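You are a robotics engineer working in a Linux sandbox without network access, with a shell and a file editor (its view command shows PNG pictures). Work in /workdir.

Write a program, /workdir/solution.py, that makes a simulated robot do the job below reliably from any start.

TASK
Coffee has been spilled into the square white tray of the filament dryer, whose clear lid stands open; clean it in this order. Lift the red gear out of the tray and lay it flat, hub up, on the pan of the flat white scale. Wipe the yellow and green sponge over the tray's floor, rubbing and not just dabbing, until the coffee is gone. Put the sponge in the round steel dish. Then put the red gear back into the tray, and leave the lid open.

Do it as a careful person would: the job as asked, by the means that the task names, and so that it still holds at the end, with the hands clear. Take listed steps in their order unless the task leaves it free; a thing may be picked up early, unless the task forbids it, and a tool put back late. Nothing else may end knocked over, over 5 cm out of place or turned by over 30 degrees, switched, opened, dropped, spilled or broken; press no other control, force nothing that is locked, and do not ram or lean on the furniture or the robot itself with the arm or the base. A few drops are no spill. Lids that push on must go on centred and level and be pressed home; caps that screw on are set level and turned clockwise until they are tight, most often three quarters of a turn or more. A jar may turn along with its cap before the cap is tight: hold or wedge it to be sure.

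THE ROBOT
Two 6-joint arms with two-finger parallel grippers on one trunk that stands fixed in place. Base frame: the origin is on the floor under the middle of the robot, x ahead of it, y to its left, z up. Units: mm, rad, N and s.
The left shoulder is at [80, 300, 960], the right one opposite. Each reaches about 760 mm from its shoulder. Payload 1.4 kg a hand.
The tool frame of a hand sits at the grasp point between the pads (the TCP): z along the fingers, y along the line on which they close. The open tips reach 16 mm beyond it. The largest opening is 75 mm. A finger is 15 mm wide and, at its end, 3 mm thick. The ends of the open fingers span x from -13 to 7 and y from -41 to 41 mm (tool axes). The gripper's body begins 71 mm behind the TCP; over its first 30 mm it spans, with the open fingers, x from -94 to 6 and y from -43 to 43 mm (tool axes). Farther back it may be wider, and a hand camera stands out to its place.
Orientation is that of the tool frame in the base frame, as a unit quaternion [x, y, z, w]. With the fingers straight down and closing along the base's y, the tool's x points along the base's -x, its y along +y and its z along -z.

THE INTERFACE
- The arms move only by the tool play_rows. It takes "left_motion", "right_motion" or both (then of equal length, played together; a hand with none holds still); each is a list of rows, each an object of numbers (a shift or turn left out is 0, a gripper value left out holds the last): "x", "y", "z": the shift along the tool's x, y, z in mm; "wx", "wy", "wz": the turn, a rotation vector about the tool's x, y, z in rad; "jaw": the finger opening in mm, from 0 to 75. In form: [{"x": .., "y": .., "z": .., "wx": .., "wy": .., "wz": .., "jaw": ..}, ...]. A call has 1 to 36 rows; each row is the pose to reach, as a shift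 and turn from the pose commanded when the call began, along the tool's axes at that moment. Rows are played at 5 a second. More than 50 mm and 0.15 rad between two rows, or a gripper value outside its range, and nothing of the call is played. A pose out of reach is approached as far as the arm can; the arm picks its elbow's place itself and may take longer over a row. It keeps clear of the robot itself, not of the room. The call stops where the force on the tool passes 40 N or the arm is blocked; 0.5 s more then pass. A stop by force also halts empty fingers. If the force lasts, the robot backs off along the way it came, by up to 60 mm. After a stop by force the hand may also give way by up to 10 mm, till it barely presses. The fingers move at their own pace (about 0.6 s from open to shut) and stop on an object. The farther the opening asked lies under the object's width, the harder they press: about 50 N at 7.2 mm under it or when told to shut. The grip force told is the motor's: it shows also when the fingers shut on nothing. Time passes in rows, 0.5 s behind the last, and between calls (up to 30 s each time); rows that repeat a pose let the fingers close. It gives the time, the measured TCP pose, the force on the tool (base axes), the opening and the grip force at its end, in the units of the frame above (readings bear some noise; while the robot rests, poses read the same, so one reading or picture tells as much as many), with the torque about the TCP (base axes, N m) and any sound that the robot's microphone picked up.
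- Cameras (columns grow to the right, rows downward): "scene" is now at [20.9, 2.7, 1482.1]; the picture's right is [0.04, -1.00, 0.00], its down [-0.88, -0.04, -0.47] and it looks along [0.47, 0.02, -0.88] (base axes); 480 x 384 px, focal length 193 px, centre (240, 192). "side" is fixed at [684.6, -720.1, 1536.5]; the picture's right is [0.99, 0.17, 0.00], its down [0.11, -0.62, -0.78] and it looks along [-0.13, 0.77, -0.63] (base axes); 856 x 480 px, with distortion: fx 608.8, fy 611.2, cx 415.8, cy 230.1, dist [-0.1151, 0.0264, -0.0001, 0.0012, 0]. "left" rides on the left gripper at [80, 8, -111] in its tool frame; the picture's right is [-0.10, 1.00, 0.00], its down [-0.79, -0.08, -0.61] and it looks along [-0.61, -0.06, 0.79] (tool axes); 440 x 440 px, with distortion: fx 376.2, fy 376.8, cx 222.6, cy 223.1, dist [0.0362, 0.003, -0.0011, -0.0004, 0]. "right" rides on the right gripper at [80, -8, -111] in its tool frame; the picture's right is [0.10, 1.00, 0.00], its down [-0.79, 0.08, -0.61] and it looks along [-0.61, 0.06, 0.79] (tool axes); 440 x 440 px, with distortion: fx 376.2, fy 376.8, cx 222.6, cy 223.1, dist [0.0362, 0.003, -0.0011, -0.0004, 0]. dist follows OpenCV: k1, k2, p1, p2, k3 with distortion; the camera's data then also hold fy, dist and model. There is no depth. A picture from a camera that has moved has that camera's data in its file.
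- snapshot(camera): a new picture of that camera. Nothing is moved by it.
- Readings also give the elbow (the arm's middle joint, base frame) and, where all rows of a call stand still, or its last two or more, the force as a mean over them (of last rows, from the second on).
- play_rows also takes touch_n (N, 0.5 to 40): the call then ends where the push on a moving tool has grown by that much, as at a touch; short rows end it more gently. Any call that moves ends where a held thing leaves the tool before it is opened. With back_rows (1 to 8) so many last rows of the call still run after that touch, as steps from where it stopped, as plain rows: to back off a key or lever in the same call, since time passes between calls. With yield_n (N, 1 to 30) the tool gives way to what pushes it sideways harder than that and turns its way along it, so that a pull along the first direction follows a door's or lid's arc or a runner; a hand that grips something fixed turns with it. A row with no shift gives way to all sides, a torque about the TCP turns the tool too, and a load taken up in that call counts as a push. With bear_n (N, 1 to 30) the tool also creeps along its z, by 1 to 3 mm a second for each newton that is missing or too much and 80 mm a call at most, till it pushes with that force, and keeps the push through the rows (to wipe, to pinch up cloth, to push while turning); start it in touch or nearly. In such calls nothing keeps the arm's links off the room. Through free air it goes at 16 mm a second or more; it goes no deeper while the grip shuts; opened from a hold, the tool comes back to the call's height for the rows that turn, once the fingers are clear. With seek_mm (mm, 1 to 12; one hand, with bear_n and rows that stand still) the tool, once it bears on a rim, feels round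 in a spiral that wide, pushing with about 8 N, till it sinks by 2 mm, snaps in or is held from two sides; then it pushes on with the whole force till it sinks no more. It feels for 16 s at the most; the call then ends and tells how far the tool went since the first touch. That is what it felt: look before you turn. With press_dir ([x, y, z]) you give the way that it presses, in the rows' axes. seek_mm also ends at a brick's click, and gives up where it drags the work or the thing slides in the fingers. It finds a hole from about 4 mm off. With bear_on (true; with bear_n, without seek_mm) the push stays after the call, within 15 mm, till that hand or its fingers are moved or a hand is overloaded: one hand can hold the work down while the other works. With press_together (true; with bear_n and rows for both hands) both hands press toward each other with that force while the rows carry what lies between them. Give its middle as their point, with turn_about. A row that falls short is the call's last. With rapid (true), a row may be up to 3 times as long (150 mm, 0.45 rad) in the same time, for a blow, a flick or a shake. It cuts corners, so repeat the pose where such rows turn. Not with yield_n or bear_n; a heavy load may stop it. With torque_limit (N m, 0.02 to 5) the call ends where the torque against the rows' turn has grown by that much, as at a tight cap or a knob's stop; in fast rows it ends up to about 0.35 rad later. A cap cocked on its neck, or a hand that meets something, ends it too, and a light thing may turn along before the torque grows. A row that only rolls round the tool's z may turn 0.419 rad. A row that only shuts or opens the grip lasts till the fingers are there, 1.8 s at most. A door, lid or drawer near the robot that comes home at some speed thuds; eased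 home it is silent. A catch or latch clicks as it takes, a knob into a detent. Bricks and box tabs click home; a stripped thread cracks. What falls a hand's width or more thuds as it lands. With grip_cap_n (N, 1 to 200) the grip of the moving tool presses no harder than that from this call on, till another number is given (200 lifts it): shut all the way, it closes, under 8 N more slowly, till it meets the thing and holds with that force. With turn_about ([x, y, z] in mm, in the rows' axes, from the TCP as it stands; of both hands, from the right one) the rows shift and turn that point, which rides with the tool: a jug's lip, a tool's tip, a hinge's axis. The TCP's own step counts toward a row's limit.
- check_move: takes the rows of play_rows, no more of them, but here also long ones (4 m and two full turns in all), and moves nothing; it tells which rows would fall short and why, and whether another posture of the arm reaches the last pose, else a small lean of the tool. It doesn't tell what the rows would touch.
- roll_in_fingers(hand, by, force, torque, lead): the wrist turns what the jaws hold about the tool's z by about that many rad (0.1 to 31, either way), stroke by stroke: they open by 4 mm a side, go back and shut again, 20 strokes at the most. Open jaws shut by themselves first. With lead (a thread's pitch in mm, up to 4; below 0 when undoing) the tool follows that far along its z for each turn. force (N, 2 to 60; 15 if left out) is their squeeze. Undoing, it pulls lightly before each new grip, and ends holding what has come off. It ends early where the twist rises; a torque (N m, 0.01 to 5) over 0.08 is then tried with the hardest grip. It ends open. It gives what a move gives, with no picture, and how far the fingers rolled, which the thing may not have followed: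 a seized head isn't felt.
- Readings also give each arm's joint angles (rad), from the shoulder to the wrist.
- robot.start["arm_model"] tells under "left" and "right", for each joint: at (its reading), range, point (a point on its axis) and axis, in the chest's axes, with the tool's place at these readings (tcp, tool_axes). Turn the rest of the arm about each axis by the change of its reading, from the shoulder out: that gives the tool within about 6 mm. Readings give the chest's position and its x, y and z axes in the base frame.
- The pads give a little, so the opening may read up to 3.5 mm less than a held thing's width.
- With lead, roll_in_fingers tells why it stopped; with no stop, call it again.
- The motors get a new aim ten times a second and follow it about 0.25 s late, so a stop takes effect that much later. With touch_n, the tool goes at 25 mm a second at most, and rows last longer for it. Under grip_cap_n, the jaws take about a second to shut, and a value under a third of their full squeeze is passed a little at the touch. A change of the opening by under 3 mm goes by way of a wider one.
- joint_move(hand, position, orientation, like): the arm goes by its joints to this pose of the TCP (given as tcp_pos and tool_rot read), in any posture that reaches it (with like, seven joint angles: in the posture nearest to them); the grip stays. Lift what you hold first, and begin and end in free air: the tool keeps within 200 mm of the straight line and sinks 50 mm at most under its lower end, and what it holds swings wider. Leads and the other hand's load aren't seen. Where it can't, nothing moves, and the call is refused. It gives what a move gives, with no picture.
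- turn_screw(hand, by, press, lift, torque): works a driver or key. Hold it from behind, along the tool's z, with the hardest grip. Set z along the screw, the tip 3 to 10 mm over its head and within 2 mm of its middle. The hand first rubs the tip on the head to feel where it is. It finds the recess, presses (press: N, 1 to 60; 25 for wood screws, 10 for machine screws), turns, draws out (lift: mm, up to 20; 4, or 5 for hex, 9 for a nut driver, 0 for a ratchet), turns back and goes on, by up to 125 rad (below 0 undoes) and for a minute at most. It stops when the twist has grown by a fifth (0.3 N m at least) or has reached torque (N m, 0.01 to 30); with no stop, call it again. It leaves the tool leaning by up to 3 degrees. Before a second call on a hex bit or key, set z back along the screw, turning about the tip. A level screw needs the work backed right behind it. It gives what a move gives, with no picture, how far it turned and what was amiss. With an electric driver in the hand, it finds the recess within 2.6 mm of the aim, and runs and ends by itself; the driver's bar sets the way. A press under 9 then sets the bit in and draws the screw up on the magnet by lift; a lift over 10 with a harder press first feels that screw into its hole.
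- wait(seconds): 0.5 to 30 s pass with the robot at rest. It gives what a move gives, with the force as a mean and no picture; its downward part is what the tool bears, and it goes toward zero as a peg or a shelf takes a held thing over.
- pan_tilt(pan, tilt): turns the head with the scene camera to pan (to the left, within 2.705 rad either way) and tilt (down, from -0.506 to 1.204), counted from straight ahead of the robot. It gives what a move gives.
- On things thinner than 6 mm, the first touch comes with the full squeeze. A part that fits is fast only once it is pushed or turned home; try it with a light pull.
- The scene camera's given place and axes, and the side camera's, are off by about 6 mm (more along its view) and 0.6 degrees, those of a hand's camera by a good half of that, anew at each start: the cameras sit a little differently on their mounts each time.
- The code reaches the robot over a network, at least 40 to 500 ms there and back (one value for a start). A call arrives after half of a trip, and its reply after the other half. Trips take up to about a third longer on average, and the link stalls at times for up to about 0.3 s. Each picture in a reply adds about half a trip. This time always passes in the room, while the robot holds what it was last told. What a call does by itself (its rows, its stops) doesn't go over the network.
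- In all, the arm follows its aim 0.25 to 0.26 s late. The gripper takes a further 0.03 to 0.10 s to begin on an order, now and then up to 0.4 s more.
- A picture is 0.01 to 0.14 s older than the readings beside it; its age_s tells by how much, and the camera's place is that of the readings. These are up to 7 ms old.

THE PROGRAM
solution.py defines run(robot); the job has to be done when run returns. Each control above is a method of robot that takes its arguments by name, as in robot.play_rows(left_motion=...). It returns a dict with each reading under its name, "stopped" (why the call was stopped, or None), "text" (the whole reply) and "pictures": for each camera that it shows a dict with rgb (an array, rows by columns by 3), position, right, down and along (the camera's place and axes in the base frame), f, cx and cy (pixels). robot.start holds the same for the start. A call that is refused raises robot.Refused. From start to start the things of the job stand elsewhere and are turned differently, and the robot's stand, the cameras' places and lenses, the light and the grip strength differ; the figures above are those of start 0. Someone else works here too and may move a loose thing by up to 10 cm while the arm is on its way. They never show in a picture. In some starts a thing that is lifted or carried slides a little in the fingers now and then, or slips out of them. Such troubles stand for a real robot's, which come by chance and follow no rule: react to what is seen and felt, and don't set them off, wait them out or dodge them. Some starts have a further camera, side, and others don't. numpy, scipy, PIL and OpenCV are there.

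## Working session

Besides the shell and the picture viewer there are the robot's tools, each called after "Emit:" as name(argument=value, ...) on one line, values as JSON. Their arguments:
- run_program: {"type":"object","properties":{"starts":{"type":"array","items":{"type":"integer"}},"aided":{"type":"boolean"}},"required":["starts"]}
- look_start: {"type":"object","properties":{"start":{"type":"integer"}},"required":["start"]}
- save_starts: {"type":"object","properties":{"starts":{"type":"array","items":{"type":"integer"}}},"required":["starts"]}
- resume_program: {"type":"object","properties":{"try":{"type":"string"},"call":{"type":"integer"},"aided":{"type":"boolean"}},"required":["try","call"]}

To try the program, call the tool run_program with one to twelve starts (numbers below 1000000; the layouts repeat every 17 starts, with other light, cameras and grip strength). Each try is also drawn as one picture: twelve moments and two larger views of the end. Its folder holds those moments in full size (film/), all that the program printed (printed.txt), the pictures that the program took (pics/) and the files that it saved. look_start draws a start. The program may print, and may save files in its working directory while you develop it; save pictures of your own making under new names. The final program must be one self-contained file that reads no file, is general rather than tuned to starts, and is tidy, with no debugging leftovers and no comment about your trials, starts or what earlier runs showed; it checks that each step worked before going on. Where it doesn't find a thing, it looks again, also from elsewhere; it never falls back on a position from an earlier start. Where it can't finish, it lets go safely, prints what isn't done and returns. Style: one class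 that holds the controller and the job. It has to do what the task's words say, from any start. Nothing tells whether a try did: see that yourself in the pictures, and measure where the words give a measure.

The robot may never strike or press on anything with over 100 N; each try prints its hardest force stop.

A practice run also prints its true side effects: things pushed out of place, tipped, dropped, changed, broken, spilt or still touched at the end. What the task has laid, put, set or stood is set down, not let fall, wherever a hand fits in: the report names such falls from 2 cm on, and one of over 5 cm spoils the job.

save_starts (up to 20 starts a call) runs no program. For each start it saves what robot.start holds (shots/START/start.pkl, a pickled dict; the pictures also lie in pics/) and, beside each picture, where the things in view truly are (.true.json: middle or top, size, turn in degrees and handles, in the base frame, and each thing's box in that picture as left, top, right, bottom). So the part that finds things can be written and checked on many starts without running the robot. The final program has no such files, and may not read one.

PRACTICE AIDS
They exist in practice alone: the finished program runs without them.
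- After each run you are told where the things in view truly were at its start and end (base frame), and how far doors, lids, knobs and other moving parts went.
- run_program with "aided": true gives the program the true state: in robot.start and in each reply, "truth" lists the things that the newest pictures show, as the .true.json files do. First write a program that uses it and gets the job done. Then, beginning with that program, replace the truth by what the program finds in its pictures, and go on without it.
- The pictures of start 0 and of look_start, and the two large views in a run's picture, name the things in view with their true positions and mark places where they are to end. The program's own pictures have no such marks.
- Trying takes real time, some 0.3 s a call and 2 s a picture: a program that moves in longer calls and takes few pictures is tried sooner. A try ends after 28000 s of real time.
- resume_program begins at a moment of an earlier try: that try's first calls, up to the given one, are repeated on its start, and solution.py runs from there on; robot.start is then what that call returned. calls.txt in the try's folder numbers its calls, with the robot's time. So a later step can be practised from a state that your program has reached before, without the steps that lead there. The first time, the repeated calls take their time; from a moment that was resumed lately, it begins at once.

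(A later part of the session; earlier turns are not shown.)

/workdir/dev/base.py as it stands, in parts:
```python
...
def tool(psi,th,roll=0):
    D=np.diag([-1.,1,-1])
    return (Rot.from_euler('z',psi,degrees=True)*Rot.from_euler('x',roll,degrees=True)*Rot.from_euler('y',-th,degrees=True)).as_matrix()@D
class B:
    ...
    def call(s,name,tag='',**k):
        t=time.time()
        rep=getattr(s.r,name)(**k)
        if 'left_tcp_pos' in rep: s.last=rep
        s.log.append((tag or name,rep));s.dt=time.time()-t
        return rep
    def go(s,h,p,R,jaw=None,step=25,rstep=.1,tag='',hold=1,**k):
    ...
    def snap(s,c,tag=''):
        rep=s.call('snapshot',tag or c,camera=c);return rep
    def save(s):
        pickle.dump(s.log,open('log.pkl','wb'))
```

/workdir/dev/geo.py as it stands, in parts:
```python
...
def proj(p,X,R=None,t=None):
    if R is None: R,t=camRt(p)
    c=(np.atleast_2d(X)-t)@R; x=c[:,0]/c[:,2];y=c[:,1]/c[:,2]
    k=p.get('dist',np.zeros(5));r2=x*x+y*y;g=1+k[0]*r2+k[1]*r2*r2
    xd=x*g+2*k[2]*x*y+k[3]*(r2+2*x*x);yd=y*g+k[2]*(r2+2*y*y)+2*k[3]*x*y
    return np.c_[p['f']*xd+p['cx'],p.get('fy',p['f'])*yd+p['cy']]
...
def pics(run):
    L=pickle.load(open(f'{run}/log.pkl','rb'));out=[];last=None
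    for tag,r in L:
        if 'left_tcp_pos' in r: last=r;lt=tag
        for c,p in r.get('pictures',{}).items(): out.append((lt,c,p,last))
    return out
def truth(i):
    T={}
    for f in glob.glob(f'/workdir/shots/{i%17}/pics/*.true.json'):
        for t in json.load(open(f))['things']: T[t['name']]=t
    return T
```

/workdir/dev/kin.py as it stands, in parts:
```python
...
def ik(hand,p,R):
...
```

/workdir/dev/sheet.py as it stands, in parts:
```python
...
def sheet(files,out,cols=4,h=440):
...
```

View /workdir/v/a.png

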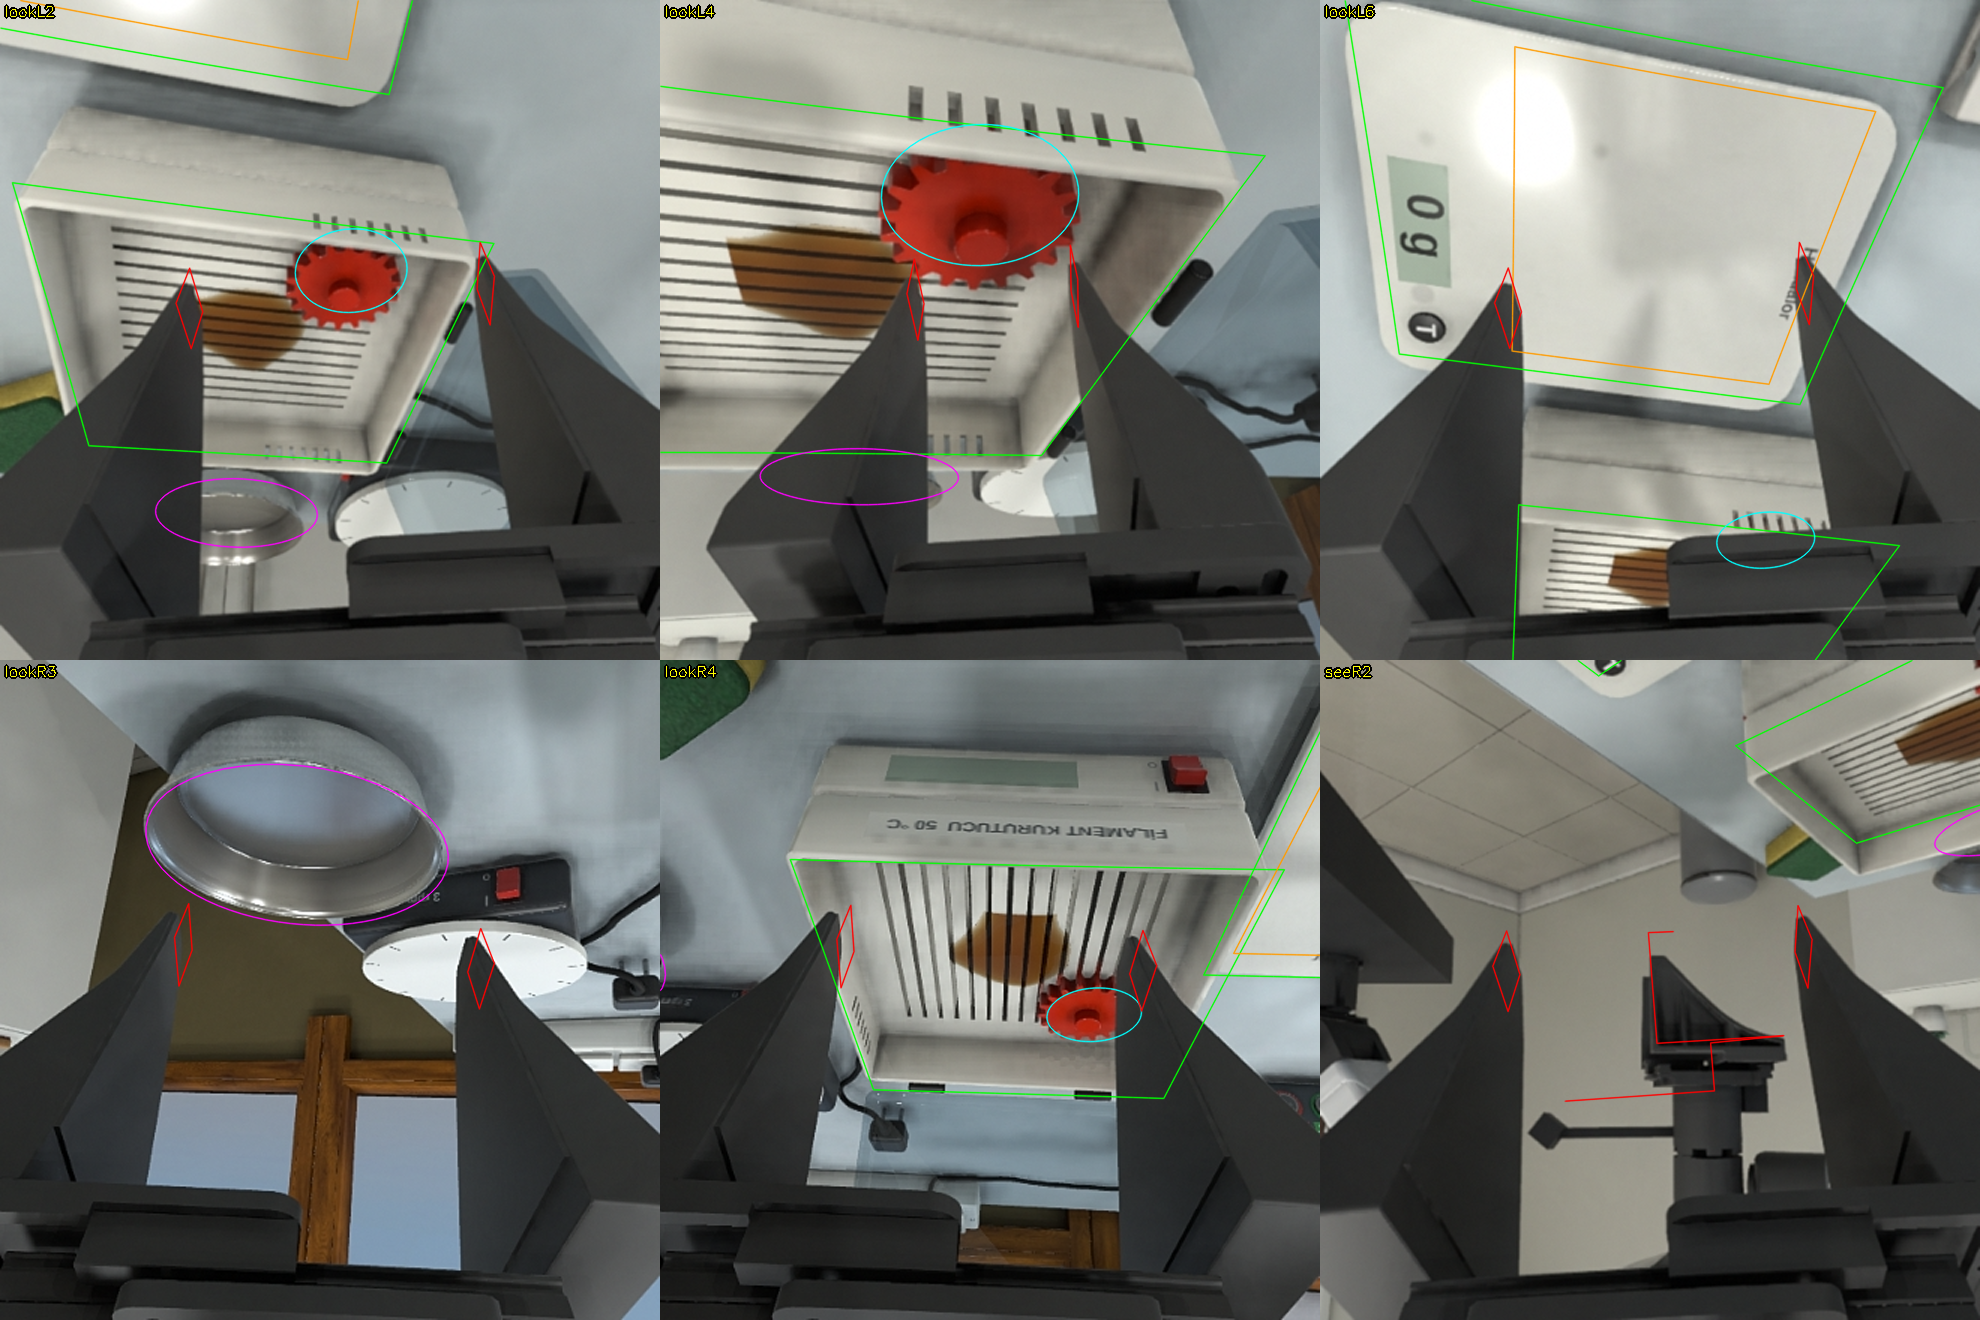

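```bash
cd /workdir; cat >> dev/geo.py <<'EOF'
def ortho(p,c,yaw,z,half,res,R=None,t=None):
    g=np.arange(-half,half+res/2,res);X,Y=np.meshgrid(g,-g);a=np.radians(yaw)
    P=np.c_[c[0]+X.ravel()*np.cos(a)-Y.ravel()*np.sin(a),c[1]+X.ravel()*np.sin(a)+Y.ravel()*np.cos(a),np.full(X.size,z)]
    uv=proj(p,P,R,t).astype(np.float32).reshape(*X.shape,2)
    return cv2.remap(p['rgb'][:,:,::-1].copy(),uv[...,0],uv[...,1],cv2.INTER_CUBIC)
def grid(im,half,res,step=20):
    for v in np.arange(-(half//step)*step,half+1,step):
        k=int(round((v+half)/res));cv2.line(im,(k,0),(k,6),(0,0,255));cv2.line(im,(0,k),(6,k),(0,0,255))
        cv2.putText(im,str(int(v)),(k-10,im.shape[0]-4),0,.33,(0,0,255))
    return im
EOF
cat > dev/o2.py <<'EOF'
import sys;sys.path.insert(0,'dev')
from geo import *;from sheet import sheet
P=pics('runs/002_start0');T=truth(0);ims=[]
d=np.array(T['dryer chamber']['top'])
for tag,c,p,r in P:
    if (tag,c) in [('lookL1','left'),('lookR4','right'),('start','side')]:
        for z in(809,845): ims.append((f'{tag} {z}',grid(ortho(p,d,-45,z,120,.4),120,.4)))
sheet(ims[::2]+ims[1::2],'v/a.png',3,601)
EOF
python3 dev/o2.py
```

```text
(no output)
```

View /workdir/v/a.png

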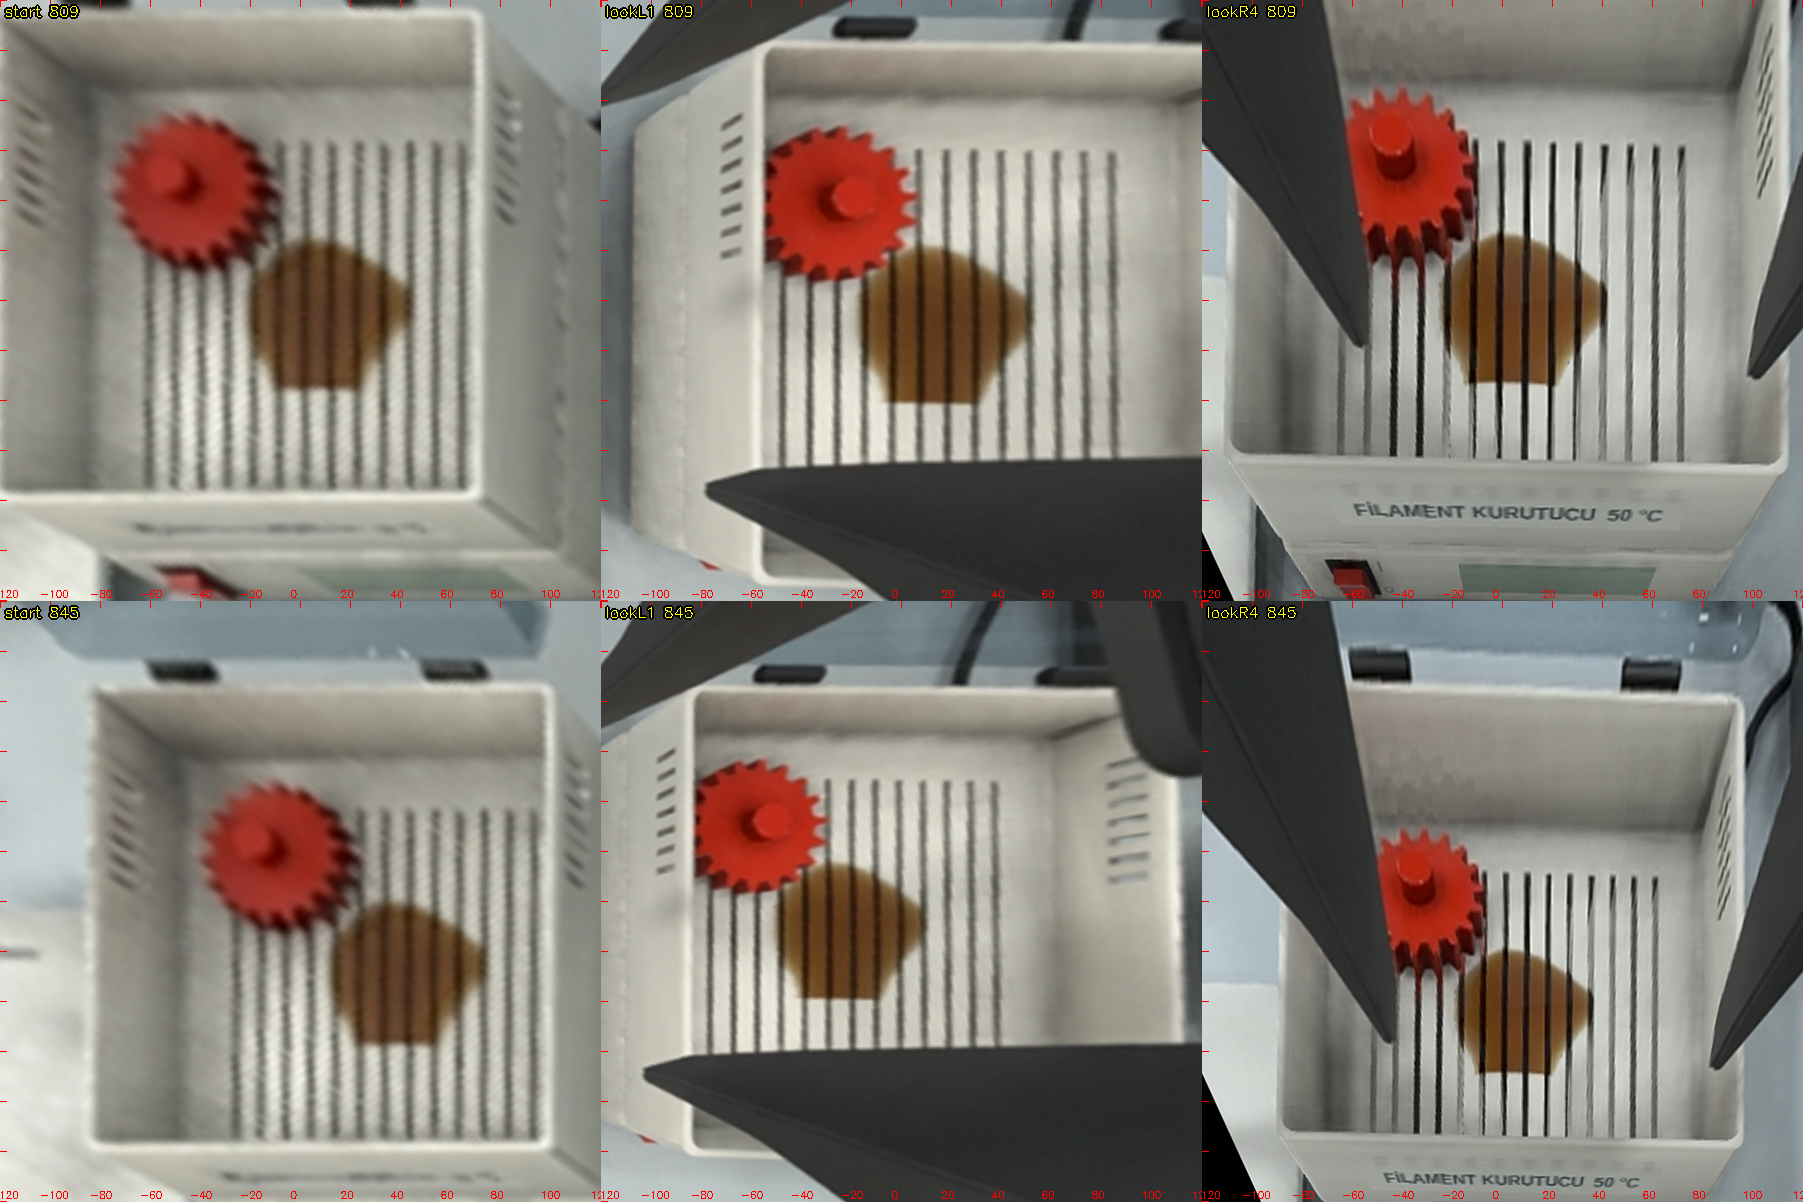

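```bash
cd /workdir; cat dev/base.py > solution.py; sed -n '/^L1,L2/,/^if __name__/p' dev/kin.py | grep -v '^if __name' >> solution.py; cat >> solution.py <<'EOF'
def tilt(h,p,psi,lo=0,slack=12):
    for th in range(lo,80):
        k=ik(h,np.array(p,float),tool(psi,th))
        if k['slack']>slack and k['pitch']<98: return th
    return 80
def run(robot):
    b=B(robot)
    try:
        b.call('pan_tilt',pan=0.0,tilt=0.95)
        b.go('left',[290,320,960],tool(0,0),tag='parkL',step=40)
        b.go('right',[320,-340,950],tool(0,0),tag='parkR',step=40)
        T={t['name']:t for t in b.snap('scene')['truth']}
        g=np.array(T['printed gear']['centre']);d=np.array(T['dryer chamber']['top']);sc=np.array(T['parts scale pan']['top'])
        sp=np.array(T['sponge']['centre']);c=np.array(T['sponge']['corners'])[:,:2];dish=np.array(T['marble dish']['centre'])
        e=max([c[1]-c[0],c[2]-c[1]],key=np.linalg.norm);a=np.degrees(np.arctan2(e[1],e[0]))
        rad=np.degrees(np.arctan2(sp[1]+300,sp[0]-60));a=(a-rad+90)%180-90+rad
        def look(h,p,psi,tag,lo=0,**k):
            th=tilt(h,p,psi,lo);b.go(h,p,tool(psi,th),tag=f'{tag}',step=40,rstep=.14,**k);b.snap(h);print('  th',th)
        u=lambda a:np.array([np.cos(np.radians(a)),np.sin(np.radians(a)),0])
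        look('left',sc+[0,0,130],-45,'scale')
        look('left',(d+g)/2-70*u(-45)+[0,0,130],-45,'trayL')
        th=tilt('left',g+[0,0,70],-45,15)
        look('left',g+[0,0,70]-30*u(-45),-45,'gear70',th,jaw=75)
        look('left',g+[0,0,45],-45,'gear45',th,jaw=40)
        b.go('left',g+[-100,80,150],tool(-45,15),tag='out',step=40,jaw=75)
        b.go('left',[290,320,960],tool(0,0),tag='parkL',step=40,rstep=.14)
        look('right',sp+[0,0,140]-70*u(a),a,'spongeHi',10)
        look('right',sp+[0,0,90]-80*u(a),a,'spongeLo',30)
        look('right',sp+[0,0,150],20,'via',20)
        rd=np.degrees(np.arctan2(dish[1]+300,dish[0]-60))
        look('right',dish-150*u(rd)+[0,0,140],rd,'dish',10)
        look('right',d-110*u(45)+[0,0,130],45,'trayR',5)
        look('right',d-50*u(45)+[0,0,130],45,'trayR2',30)
        b.snap('scene')
    finally: b.save()
EOF
python3 -c "import solution"
```

```text
(no output)
```

Emit:
run_program(starts=[101,102,103,104,105,106,107,108,109,110,111,112], aided=true)

```text
start 101: the program ran to its end; ended at 25 s after 27 calls; force stops 0; side effects: none; picture: runs/003_start101/film.png
truly, at the start (base frame, mm): printed gear middle [601.0, 99.0, 818.0], turned -45.0 degrees; parts scale pan top [426.0, 151.0, 778.0], turned -45.0 degrees; sponge middle [531.0, -153.0, 776.0]; marble dish middle [700.0, -225.0, 781.0], turned 123.0 degrees; dryer chamber top [601.0, 35.0, 809.0], turned -45.0 degrees; printed bearing block middle [431.0, 346.0, 771.0], turned -45.0 degrees; print key middle [554.0, 378.0, 790.0], slid to -0.0 (shut 0.0, open 2.0); parts scale middle [414.0, 138.0, 769.0], turned -45.0 degrees; printer stop key middle [579.0, 353.0, 790.0], slid to -0.0 (shut 0.0, open 2.0); build plate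 middle [559.0, 488.0, 847.0], turned -45.0 degrees; filament spool middle [286.0, 499.0, 782.0], turned -25.0 degrees; bed carriage middle [559.0, 488.0, 836.0], slid to 0.0 (shut 0.0, open 130.0); glue stick middle [378.0, 612.0, 808.0], turned -45.0 degrees; filament printer middle [624.0, 522.0, 943.0], turned -45.0 degrees; print head middle [601.0, 531.0, 1017.0], slid to 0.0 (shut -60.0, open 60.0); print head cable middle [632.0, 456.0, 1094.0]
truly, at the end (base frame, mm): printed gear middle [601.0, 99.0, 818.0], turned -45.0 degrees; parts scale pan top [426.0, 151.0, 778.0], turned -45.0 degrees; sponge middle [531.0, -153.0, 776.0]; marble dish middle [700.0, -225.0, 781.0], turned 123.0 degrees; dryer chamber top [601.0, 35.0, 809.0], turned -45.0 degrees; filament dryer middle [601.0, 35.0, 802.0], turned -45.0 degrees; filament dryer lid middle [703.0, 137.0, 940.0], turned to 105.0 degrees (shut 0.0, open 105.0); printed bearing block middle [431.0, 346.0, 771.0], turned -45.0 degrees; filament spool middle [286.0, 499.0, 782.0], turned -25.0 degrees; parts scale middle [414.0, 138.0, 769.0], turned -45.0 degrees; turntable switch middle [811.0, -31.0, 781.0], turned to -12.0 degrees (shut -12.0, open 12.0); print key middle [554.0, 378.0, 790.0], slid to -0.0 (shut 0.0, open 2.0); filament dryer cord middle [839.0, 95.0, 774.0]; printer stop key middle [579.0, 353.0, 790.0], slid to -0.0 (shut 0.0, open 2.0); build plate middle [559.0, 488.0, 847.0], turned -45.0 degrees; glue stick middle [378.0, 612.0, 808.0], turned -45.0 degrees
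truly, parts that move: print key slides from 0 (shut) to 2 (open) mm: -0 at the start, -0 to -0 on the way, -0 at the end; printer stop key slides from 0 (shut) to 2 (open) mm: -0 at the start, -0 to -0 on the way, -0 at the end; bed carriage slides from 0 (shut) to 130 (open) mm: 0 at the start, 0 to 0 on the way, 0 at the end; print head slides from -60 (shut) to 60 (open) mm: 0 at the start, 0 to 0 on the way, 0 at the end; filament dryer lid turns from 0 (shut) to 105 (open) degrees: 105 at the start, 105 to 105 on the way, 105 at the end; parts scale tare button slides from 0 (shut) to 2 (open) mm: -0 at the start, -0 to -0 on the way, -0 at the end; filament dryer switch turns from -12 (shut) to 12 (open) degrees: -12 at the start, -12 to -12 on the way, -12 at the end; turntable plate turns from 0 (shut) to 360 (open) degrees: 0 at the start, 0 to 0 on the way, 0 at the end
parkL left t 2.8 n 4 err [ 1.3  1.1 -1. ] [0.1 0.  0.1] F [4.3, -0.7, -0.7] open 75.3 0.0 stop None [] 3.5s
parkR right t 4.2 n 3 err [ 3.1  0.7 -0.8] [-0.3  0.   0. ] F [3.7, -0.4, 1.0] open 74.8 0.1 stop None [] 2.3s
scale left t 6.2 n 6 err [-1.2  0.8  2.5] [-0.4 -0.4  0.4] F [-10.7, 4.1, -2.1] open 75.3 0.1 stop None [] 3.5s
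  th 0
trayL left t 8.1 n 4 err [-5.6 -0.5 -5.7] [ 0.6  1.1 -0.2] F [-2.5, 0.2, -2.4] open 75.3 0.0 stop None [] 3.6s
  th 24
gear70 left t 9.5 n 2 err [-1.3 -2.2 -8.5] [0.3 1.1 0.2] F [1.7, -2.1, -0.3] open 75.3 0.0 stop None [] 3.0s
  th 31
gear45 left t 10.6 n 1 err [-0.8  0.2  0.6] [-0.2  0.1 -0.1] F [-11.3, 4.0, -2.1] open 40.1 0.0 stop None [] 1.7s
  th 31
out left t 12.4 n 5 err [-2.4 -1.8 -5.7] [-0.3  0.4 -0.1] F [1.7, -1.2, 0.0] open 75.0 0.1 stop None [] 3.0s
parkL left t 14.6 n 7 err [-0.6  0.9 -2. ] [-0.2  0.  -0.7] F [3.1, 0.2, 1.0] open 75.0 0.1 stop None [] 3.7s
spongeHi right t 16.8 n 7 err [-0.2 -2.1  3.4] [ 0.1 -0.   0.1] F [-4.9, -3.0, -1.4] open 74.8 0.1 stop None [] 4.7s
  th 10
spongeLo right t 18.2 n 3 err [ 1.  -1.  -3.7] [0.  0.9 0.1] F [7.0, 3.6, 0.1] open 74.8 0.1 stop None [] 2.4s
  th 30
via right t 19.9 n 4 err [-1.5  0.7  2.9] [-0.  -0.5 -0.3] F [-10.0, -1.8, -2.5] open 74.8 0.2 stop None [] 2.5s
  th 20
dish right t 21.3 n 3 err [-1.7 -1.1  4.1] [ 0.1 -0.3  0.3] F [-6.3, -1.0, -0.5] open 74.8 0.0 stop None [] 2.1s
  th 14
trayR right t 23.4 n 6 err [-1.2 -1.   4.4] [ 0.1 -0.4 -0.6] F [-13.8, -6.7, -4.9] open 74.8 0.1 stop None [] 4.3s
  th 24
trayR2 right t 24.6 n 2 err [ 1.6 -4.2  7.6] [-0.2 -0.6 -0.4] F [-2.9, -1.8, 0.6] open 74.8 0.1 stop None [] 2.1s
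  th 37

start 102: the program ran to its end; ended at 27 s after 27 calls; force stops 0; side effects: none; picture: runs/003_start102/film.png
truly, at the start (base frame, mm): printed gear middle [566.0, 134.0, 818.0], turned -45.0 degrees; parts scale pan top [391.0, 186.0, 778.0], turned -45.0 degrees; sponge middle [573.0, -151.0, 776.0]; marble dish middle [770.0, -131.0, 781.0], turned 38.0 degrees; dryer chamber top [566.0, 71.0, 809.0], turned -45.0 degrees; parts scale tare button middle [356.0, 74.0, 779.0], slid to -0.0 (shut 0.0, open 2.0); parts scale middle [378.0, 173.0, 769.0], turned -45.0 degrees; filament dryer switch middle [447.0, 51.0, 785.0], turned to -12.0 degrees (shut -12.0, open 12.0); printed bearing block middle [396.0, 382.0, 771.0], turned -45.0 degrees; filament dryer middle [566.0, 71.0, 802.0], turned -45.0 degrees; filament dryer lid middle [667.0, 172.0, 940.0], turned to 105.0 degrees (shut 0.0, open 105.0)
truly, at the end (base frame, mm): printed gear middle [566.0, 134.0, 818.0], turned -45.0 degrees; parts scale pan top [391.0, 186.0, 778.0], turned -45.0 degrees; sponge middle [573.0, -151.0, 776.0]; marble dish middle [770.0, -131.0, 781.0], turned 38.0 degrees; dryer chamber top [566.0, 71.0, 809.0], turned -45.0 degrees; filament dryer middle [566.0, 71.0, 802.0], turned -45.0 degrees; filament dryer lid middle [667.0, 172.0, 940.0], turned to 105.0 degrees (shut 0.0, open 105.0); printed bearing block middle [396.0, 382.0, 771.0], turned -45.0 degrees; parts scale tare button middle [356.0, 74.0, 779.0], slid to -0.0 (shut 0.0, open 2.0); parts scale middle [378.0, 173.0, 769.0], turned -45.0 degrees; filament spool middle [251.0, 534.0, 782.0], turned -25.0 degrees; turntable switch middle [776.0, 5.0, 781.0], turned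 to -12.0 degrees (shut -12.0, open 12.0); print key middle [519.0, 413.0, 790.0], slid to -0.0 (shut 0.0, open 2.0); printer stop key middle [544.0, 388.0, 790.0], slid to -0.0 (shut 0.0, open 2.0); build plate middle [523.0, 523.0, 847.0], turned -45.0 degrees; bed carriage middle [523.0, 523.0, 836.0], slid to 0.0 (shut 0.0, open 130.0)
truly, parts that move: parts scale tare button slides from 0 (shut) to 2 (open) mm: -0 at the start, -0 to -0 on the way, -0 at the end; filament dryer switch turns from -12 (shut) to 12 (open) degrees: -12 at the start, -12 to -12 on the way, -12 at the end; filament dryer lid turns from 0 (shut) to 105 (open) degrees: 105 at the start, 105 to 105 on the way, 105 at the end; print key slides from 0 (shut) to 2 (open) mm: -0 at the start, -0 to -0 on the way, -0 at the end; bed carriage slides from 0 (shut) to 130 (open) mm: 0 at the start, 0 to 0 on the way, 0 at the end; print head slides from -60 (shut) to 60 (open) mm: 0 at the start, 0 to 0 on the way, 0 at the end; turntable switch turns from -12 (shut) to 12 (open) degrees: -12 at the start, -12 to -12 on the way, -12 at the end; turntable plate turns from 0 (shut) to 360 (open) degrees: 0 at the start, 0 to 0 on the way, 0 at the end
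parkL left t 3.2 n 6 err [-0.4 -0.9  2.2] [-0.1 -0.6  0.1] F [1.6, 1.3, 1.8] open 75.1 0.0 stop None [] 3.5s
parkR right t 4.6 n 3 err [ 2.5 -1.4 -1.3] [ 0.3 -0.1 -0.1] F [2.4, 0.3, 0.4] open 75.1 0.1 stop None [] 2.8s
scale left t 6.7 n 6 err [-1.2 -1.3  3.2] [-0.2 -0.3  0.6] F [-7.7, 3.9, -1.9] open 75.1 0.0 stop None [] 3.6s
  th 0
trayL left t 8.5 n 4 err [0.4 0.5 4.9] [ 0.4 -0.7  0.2] F [-8.3, 2.9, -2.8] open 75.1 0.0 stop None [] 3.5s
  th 13
gear70 left t 9.8 n 2 err [-0.4 -0.5 -6.7] [0.6 0.8 0.2] F [5.0, -1.3, -0.3] open 75.1 0.0 stop None [] 2.4s
  th 21
gear45 left t 10.9 n 1 err [2.5 2.6 5.9] [-0.3 -0.9  0. ] F [-14.5, 4.0, -1.8] open 40.1 0.1 stop None [] 1.8s
  th 21
out left t 12.9 n 5 err [ 2.5 -3.5 -3.3] [-0.3 -0.   0.3] F [4.4, -0.7, 1.0] open 75.0 0.0 stop None [] 3.2s
parkL left t 14.9 n 6 err [ 3.3 -2.5  0.8] [-0.3 -0.1 -0.6] F [3.3, -0.7, 1.0] open 75.0 0.0 stop None [] 3.6s
spongeHi right t 17.7 n 10 err [-0.2 -2.7  4.2] [-0.2 -0.2 -0.7] F [-3.2, -0.6, 0.7] open 75.1 0.0 stop None [] 6.1s
  th 23
spongeLo right t 19.0 n 2 err [-0.4  0.3 -5.1] [-0.6  0.5  0. ] F [7.9, 0.8, 1.1] open 75.1 0.1 stop None [] 2.0s
  th 30
via right t 21.5 n 8 err [-0.6 -2.3  2.6] [ 0.2 -0.4  0.2] F [-8.3, -2.7, -3.0] open 75.1 0.1 stop None [] 3.9s
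  th 23
dish right t 22.9 n 2 err [0.4 2.2 4.7] [ 0.4 -0.6  0.6] F [-1.4, -0.2, 0.3] open 75.1 0.1 stop None [] 2.3s
  th 33
trayR right t 25.0 n 6 err [3.1 2.1 6.9] [ 0.5 -0.9 -0.2] F [-4.1, -3.7, -0.8] open 75.1 0.0 stop None [] 3.4s
  th 22
trayR2 right t 26.3 n 2 err [ 1.4 -1.2  3.5] [ 0.1 -0.3 -0.1] F [1.0, -1.2, 1.8] open 75.1 0.1 stop None [] 2.4s
  th 34

start 103: the program ran to its end; ended at 26 s after 27 calls; force stops 0; side effects: none; picture: runs/003_start103/film.png
truly, at the start (base frame, mm): printed gear middle [530.0, 99.0, 818.0], turned -45.0 degrees; parts scale pan top [356.0, 151.0, 778.0], turned -45.0 degrees; sponge middle [536.0, -232.0, 776.0]; marble dish middle [690.0, -144.0, 781.0], turned 135.0 degrees; dryer chamber top [530.0, 35.0, 809.0], turned -45.0 degrees; printed bearing block middle [361.0, 346.0, 771.0], turned -45.0 degrees; printer stop key middle [508.0, 353.0, 790.0], slid to -0.0 (shut 0.0, open 2.0); parts scale middle [343.0, 138.0, 769.0], turned -45.0 degrees; build plate middle [488.0, 488.0, 847.0], turned -45.0 degrees; bed carriage middle [488.0, 488.0, 836.0], slid to 0.0 (shut 0.0, open 130.0); filament spool middle [216.0, 499.0, 782.0], turned -25.0 degrees; filament dryer lid middle [632.0, 137.0, 940.0], turned to 105.0 degrees (shut 0.0, open 105.0); filament printer middle [553.0, 522.0, 943.0], turned -45.0 degrees; parts scale tare button middle [321.0, 38.0, 779.0], slid to -0.0 (shut 0.0, open 2.0); print head middle [531.0, 531.0, 1017.0], slid to 0.0 (shut -60.0, open 60.0); print head cable middle [561.0, 456.0, 1094.0]
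truly, at the end (base frame, mm): printed gear middle [530.0, 99.0, 818.0], turned -45.0 degrees; parts scale pan top [356.0, 151.0, 778.0], turned -45.0 degrees; sponge middle [536.0, -232.0, 776.0]; marble dish middle [690.0, -144.0, 781.0], turned 135.0 degrees; dryer chamber top [530.0, 35.0, 809.0], turned -45.0 degrees; filament dryer middle [530.0, 35.0, 802.0], turned -45.0 degrees; filament dryer lid middle [632.0, 137.0, 940.0], turned to 105.0 degrees (shut 0.0, open 105.0); printed bearing block middle [361.0, 346.0, 771.0], turned -45.0 degrees; parts scale tare button middle [321.0, 38.0, 779.0], slid to -0.0 (shut 0.0, open 2.0); parts scale middle [343.0, 138.0, 769.0], turned -45.0 degrees; print key middle [484.0, 378.0, 790.0], slid to -0.0 (shut 0.0, open 2.0); filament spool middle [216.0, 499.0, 782.0], turned -25.0 degrees; printer stop key middle [508.0, 353.0, 790.0], slid to -0.0 (shut 0.0, open 2.0); build plate middle [488.0, 488.0, 847.0], turned -45.0 degrees; bed carriage middle [488.0, 488.0, 836.0], slid to 0.0 (shut 0.0, open 130.0); turntable switch middle [740.0, -31.0, 781.0], turned to -12.0 degrees (shut -12.0, open 12.0)
truly, parts that move: printer stop key slides from 0 (shut) to 2 (open) mm: -0 at the start, -0 to -0 on the way, -0 at the end; bed carriage slides from 0 (shut) to 130 (open) mm: 0 at the start, 0 to 0 on the way, 0 at the end; filament dryer lid turns from 0 (shut) to 105 (open) degrees: 105 at the start, 105 to 105 on the way, 105 at the end; parts scale tare button slides from 0 (shut) to 2 (open) mm: -0 at the start, -0 to -0 on the way, -0 at the end; print head slides from -60 (shut) to 60 (open) mm: 0 at the start, 0 to 0 on the way, 0 at the end; filament dryer switch turns from -12 (shut) to 12 (open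) degrees: -12 at the start, -12 to -12 on the way, -12 at the end; turntable plate turns from 0 (shut) to 360 (open) degrees: 0 at the start, 0 to 0 on the way, 0 at the end; turntable switch turns from -12 (shut) to 12 (open) degrees: -12 at the start, -12 to -12 on the way, -12 at the end
parkL left t 2.9 n 4 err [ 1.5  0.4 -0.5] [0.2 0.2 0. ] F [3.8, 0.2, 0.2] open 75.3 0.1 stop None [] 2.3s
parkR right t 4.3 n 3 err [ 2.7 -1.2 -0.4] [-0.2 -0.3  0. ] F [5.2, -1.1, 1.0] open 75.1 0.0 stop None [] 2.1s
scale left t 6.5 n 6 err [-2.   0.5  2. ] [-0.4 -0.1  0.6] F [-4.8, 2.6, -0.6] open 75.3 0.1 stop None [] 4.3s
  th 0
trayL left t 8.3 n 4 err [-0.8 -2.   2.8] [ 0.2 -0.6  0.1] F [-9.8, 4.2, -3.3] open 75.3 0.1 stop None [] 3.3s
  th 8
gear70 left t 9.6 n 2 err [-2.  -1.3 -8.1] [0.8 0.9 0.5] F [7.0, -2.5, 0.8] open 75.3 0.0 stop None [] 2.2s
  th 15
gear45 left t 10.8 n 1 err [0.3 2.5 5.3] [-0.4 -0.9  0. ] F [-7.6, 4.1, 0.3] open 39.8 0.0 stop None [] 1.8s
  th 15
out left t 12.8 n 5 err [ 2.  -1.8 -1.3] [ 0.3 -0.   0.2] F [3.9, -2.0, 1.9] open 75.1 0.0 stop None [] 2.7s
parkL left t 14.8 n 6 err [ 2.1 -0.7  1.3] [-0.3 -0.3 -0.5] F [2.7, -0.2, 0.3] open 75.1 0.0 stop None [] 2.7s
spongeHi right t 16.8 n 6 err [-1.2 -1.4  2.4] [ 0.2 -0.1  0.3] F [1.8, -0.1, 0.9] open 75.1 0.1 stop None [] 3.5s
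  th 10
spongeLo right t 18.4 n 3 err [-0.1 -0.5 -3.7] [-0.1  0.7  0.4] F [5.3, 1.0, 0.1] open 75.1 0.1 stop None [] 2.5s
  th 30
via right t 20.6 n 6 err [-1.6  0.3  1.1] [-0.1 -0.8 -0.2] F [-6.1, -0.1, -1.7] open 75.1 0.1 stop None [] 3.2s
  th 20
dish right t 22.1 n 2 err [1.1 1.9 6.4] [ 0.4 -0.7  0.4] F [7.8, 1.6, 2.8] open 75.1 0.1 stop None [] 2.4s
  th 15
trayR right t 24.1 n 5 err [1.4 1.3 4.1] [ 0.4 -0.8 -0. ] F [-3.2, -0.9, -0.4] open 75.1 0.1 stop None [] 3.0s
  th 10
trayR2 right t 25.8 n 3 err [ 2.2  0.3 -4.9] [-0.4  0.1  0.1] F [-0.3, -0.1, -0.1] open 75.1 0.2 stop None [] 2.7s
  th 30

start 104: the program ran to its end; ended at 23 s after 27 calls; force stops 0; side effects: gear red was dragged, not carried; picture: runs/003_start104/film.png
truly, at the start (base frame, mm): printed gear middle [495.0, 134.0, 818.0], turned -45.0 degrees; parts scale pan top [320.0, 186.0, 778.0], turned -45.0 degrees; sponge middle [503.0, -204.0, 776.0]; marble dish middle [653.0, -118.0, 781.0], turned -150.0 degrees; dryer chamber top [495.0, 71.0, 809.0], turned -45.0 degrees; printer stop key middle [473.0, 388.0, 790.0], slid to -0.0 (shut 0.0, open 2.0); print key middle [448.0, 413.0, 790.0], slid to -0.0 (shut 0.0, open 2.0); printed bearing block middle [325.0, 382.0, 771.0], turned -45.0 degrees; parts scale middle [308.0, 173.0, 769.0], turned -45.0 degrees; build plate middle [453.0, 523.0, 847.0], turned -45.0 degrees; bed carriage middle [453.0, 523.0, 836.0], slid to 0.0 (shut 0.0, open 130.0); filament dryer lid middle [597.0, 172.0, 940.0], turned to 105.0 degrees (shut 0.0, open 105.0); filament dryer middle [495.0, 71.0, 802.0], turned -45.0 degrees; parts scale tare button middle [286.0, 74.0, 779.0], slid to -0.0 (shut 0.0, open 2.0); filament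 printer middle [518.0, 557.0, 943.0], turned -45.0 degrees; lower guide tube middle [640.0, 486.0, 898.0]
truly, at the end (base frame, mm): printed gear middle [460.0, 94.0, 818.0], turned -35.0 degrees; parts scale pan top [320.0, 186.0, 778.0], turned -45.0 degrees; sponge middle [503.0, -204.0, 776.0]; marble dish middle [653.0, -118.0, 781.0], turned -150.0 degrees; dryer chamber top [495.0, 71.0, 809.0], turned -45.0 degrees; filament dryer middle [495.0, 71.0, 802.0], turned -45.0 degrees; filament dryer lid middle [597.0, 172.0, 940.0], turned to 105.0 degrees (shut 0.0, open 105.0); printed bearing block middle [325.0, 382.0, 771.0], turned -45.0 degrees; parts scale tare button middle [286.0, 74.0, 779.0], slid to -0.0 (shut 0.0, open 2.0); parts scale middle [308.0, 173.0, 769.0], turned -45.0 degrees; print key middle [448.0, 413.0, 790.0], slid to -0.0 (shut 0.0, open 2.0); printer stop key middle [473.0, 388.0, 790.0], slid to -0.0 (shut 0.0, open 2.0); build plate middle [453.0, 523.0, 847.0], turned -45.0 degrees; bed carriage middle [453.0, 523.0, 836.0], slid to 0.0 (shut 0.0, open 130.0); turntable switch middle [705.0, 5.0, 781.0], turned to -12.0 degrees (shut -12.0, open 12.0); filament spool middle [180.0, 534.0, 782.0], turned -25.0 degrees
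truly, parts that move: printer stop key slides from 0 (shut) to 2 (open) mm: -0 at the start, -0 to -0 on the way, -0 at the end; print key slides from 0 (shut) to 2 (open) mm: -0 at the start, -0 to -0 on the way, -0 at the end; bed carriage slides from 0 (shut) to 130 (open) mm: 0 at the start, 0 to 0 on the way, 0 at the end; filament dryer lid turns from 0 (shut) to 105 (open) degrees: 105 at the start, 105 to 105 on the way, 105 at the end; parts scale tare button slides from 0 (shut) to 2 (open) mm: -0 at the start, -0 to -0 on the way, -0 at the end; print head slides from -60 (shut) to 60 (open) mm: 0 at the start, 0 to 0 on the way, 0 at the end; filament dryer switch turns from -12 (shut) to 12 (open) degrees: -12 at the start, -12 to -12 on the way, -12 at the end; turntable switch turns from -12 (shut) to 12 (open) degrees: -12 at the start, -12 to -12 on the way, -12 at the end
parkL left t 2.9 n 4 err [ 4.1 -0.3  0.2] [ 0.2 -0.1  0.1] F [3.6, -1.2, 0.9] open 74.9 0.0 stop None [] 3.0s
parkR right t 4.2 n 3 err [ 3.1  0.  -1.2] [-0.3 -0.1 -0.2] F [7.0, 0.9, 2.1] open 74.7 0.1 stop None [] 2.2s
scale left t 6.3 n 6 err [-2.   0.4  0.7] [-0.4 -0.1  0.4] F [-3.1, 1.1, -0.1] open 74.9 0.0 stop None [] 3.3s
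  th 0
trayL left t 7.9 n 4 err [-1.1 -2.   3.4] [-0.7 -0.7  0.1] F [-7.7, 4.1, -1.5] open 74.9 0.0 stop None [] 2.4s
  th 0
gear70 left t 9.1 n 2 err [-0.7 -1.3 -4.6] [0.2 0.6 0.2] F [4.3, -2.2, 1.2] open 74.9 0.1 stop None [] 3.2s
  th 15
gear45 left t 10.2 n 1 err [-0.5  3.   5. ] [-0.3 -0.2  0.1] F [-4.9, 1.8, -0.5] open 40.1 0.0 stop None [] 2.9s
  th 15
out left t 12.0 n 5 err [ 0.7 -1.8 -2.7] [-0.1 -0.2  0.3] F [6.8, -2.1, 1.2] open 75.0 0.1 stop None [] 5.9s
parkL left t 14.0 n 6 err [ 0.4 -0.6 -1.6] [-0.1  0.  -0.5] F [3.6, 0.2, 0.8] open 75.0 0.0 stop None [] 4.7s
spongeHi right t 15.7 n 5 err [-2.7  0.1  1.5] [-0.5 -0.1 -0.5] F [-5.5, -2.0, -2.0] open 74.7 0.2 stop None [] 3.1s
  th 10
spongeLo right t 17.2 n 3 err [ 1.   1.4 -1.3] [-0.5  0.3 -0. ] F [3.9, 0.9, -0.2] open 74.7 0.1 stop None [] 3.1s
  th 30
via right t 18.6 n 3 err [-1.5  0.5  3.7] [-0.  -0.4  0.4] F [-6.6, -2.0, -1.9] open 74.7 0.1 stop None [] 3.5s
  th 20
dish right t 19.8 n 2 err [-0.8  1.2  4.9] [ 0.1 -0.2  0.4] F [-7.7, -2.1, -2.4] open 74.7 0.0 stop None [] 2.2s
  th 10
trayR right t 21.8 n 5 err [-0.9  1.6  5. ] [ 0.4 -0.6 -0.2] F [-9.6, -7.9, -4.4] open 74.7 0.0 stop None [] 3.5s
  th 8
trayR2 right t 23.2 n 3 err [ 0.8  2.4 -5.1] [-0.5  0.2 -0. ] F [5.8, 4.4, 0.9] open 74.7 0.1 stop None [] 2.9s
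  th 30

start 105: the program ran to its end; ended at 32 s after 27 calls; force stops 0; side effects: none; picture: runs/003_start105/film.png
truly, at the start (base frame, mm): printed gear middle [566.0, 134.0, 818.0], turned -45.0 degrees; parts scale pan top [391.0, 186.0, 778.0], turned -45.0 degrees; sponge middle [564.0, -168.0, 776.0]; marble dish middle [740.0, -130.0, 781.0], turned 135.0 degrees; dryer chamber top [566.0, 71.0, 809.0], turned -45.0 degrees; parts scale tare button middle [356.0, 74.0, 779.0], slid to -0.0 (shut 0.0, open 2.0); parts scale middle [378.0, 173.0, 769.0], turned -45.0 degrees; filament dryer switch middle [447.0, 51.0, 785.0], turned to -12.0 degrees (shut -12.0, open 12.0); printed bearing block middle [396.0, 382.0, 771.0], turned -45.0 degrees; filament dryer middle [566.0, 71.0, 802.0], turned -45.0 degrees; filament dryer lid middle [667.0, 172.0, 940.0], turned to 105.0 degrees (shut 0.0, open 105.0)
truly, at the end (base frame, mm): printed gear middle [566.0, 134.0, 818.0], turned -45.0 degrees; parts scale pan top [391.0, 186.0, 778.0], turned -45.0 degrees; sponge middle [564.0, -168.0, 776.0]; marble dish middle [740.0, -130.0, 781.0], turned 135.0 degrees; dryer chamber top [566.0, 71.0, 809.0], turned -45.0 degrees; filament dryer middle [566.0, 71.0, 802.0], turned -45.0 degrees; filament dryer switch middle [447.0, 51.0, 785.0], turned to -12.0 degrees (shut -12.0, open 12.0); filament dryer lid middle [667.0, 172.0, 940.0], turned to 105.0 degrees (shut 0.0, open 105.0); printed bearing block middle [396.0, 382.0, 771.0], turned -45.0 degrees; parts scale tare button middle [356.0, 74.0, 779.0], slid to -0.0 (shut 0.0, open 2.0); parts scale middle [378.0, 173.0, 769.0], turned -45.0 degrees; filament spool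 middle [251.0, 534.0, 782.0], turned -25.0 degrees; turntable switch middle [776.0, 5.0, 781.0], turned to -12.0 degrees (shut -12.0, open 12.0); printer stop key middle [544.0, 388.0, 790.0], slid to -0.0 (shut 0.0, open 2.0); build plate middle [523.0, 523.0, 847.0], turned -45.0 degrees; bed carriage middle [523.0, 523.0, 836.0], slid to 0.0 (shut 0.0, open 130.0)
truly, parts that move: parts scale tare button slides from 0 (shut) to 2 (open) mm: -0 at the start, -0 to -0 on the way, -0 at the end; filament dryer switch turns from -12 (shut) to 12 (open) degrees: -12 at the start, -12 to -12 on the way, -12 at the end; filament dryer lid turns from 0 (shut) to 105 (open) degrees: 105 at the start, 105 to 105 on the way, 105 at the end; bed carriage slides from 0 (shut) to 130 (open) mm: 0 at the start, 0 to 0 on the way, 0 at the end; print head slides from -60 (shut) to 60 (open) mm: 0 at the start, 0 to 0 on the way, 0 at the end; turntable switch turns from -12 (shut) to 12 (open) degrees: -12 at the start, -12 to -12 on the way, -12 at the end; turntable plate turns from 0 (shut) to 360 (open) degrees: 0 at the start, 0 to 0 on the way, 0 at the end; print key slides from 0 (shut) to 2 (open) mm: -0 at the start, -0 to -0 on the way, -0 at the end
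parkL left t 3.5 n 5 err [0.6 0.5 3.6] [ 0.  -0.7  0.3] F [-1.4, 0.1, 0.8] open 75.0 0.1 stop None [] 3.3s
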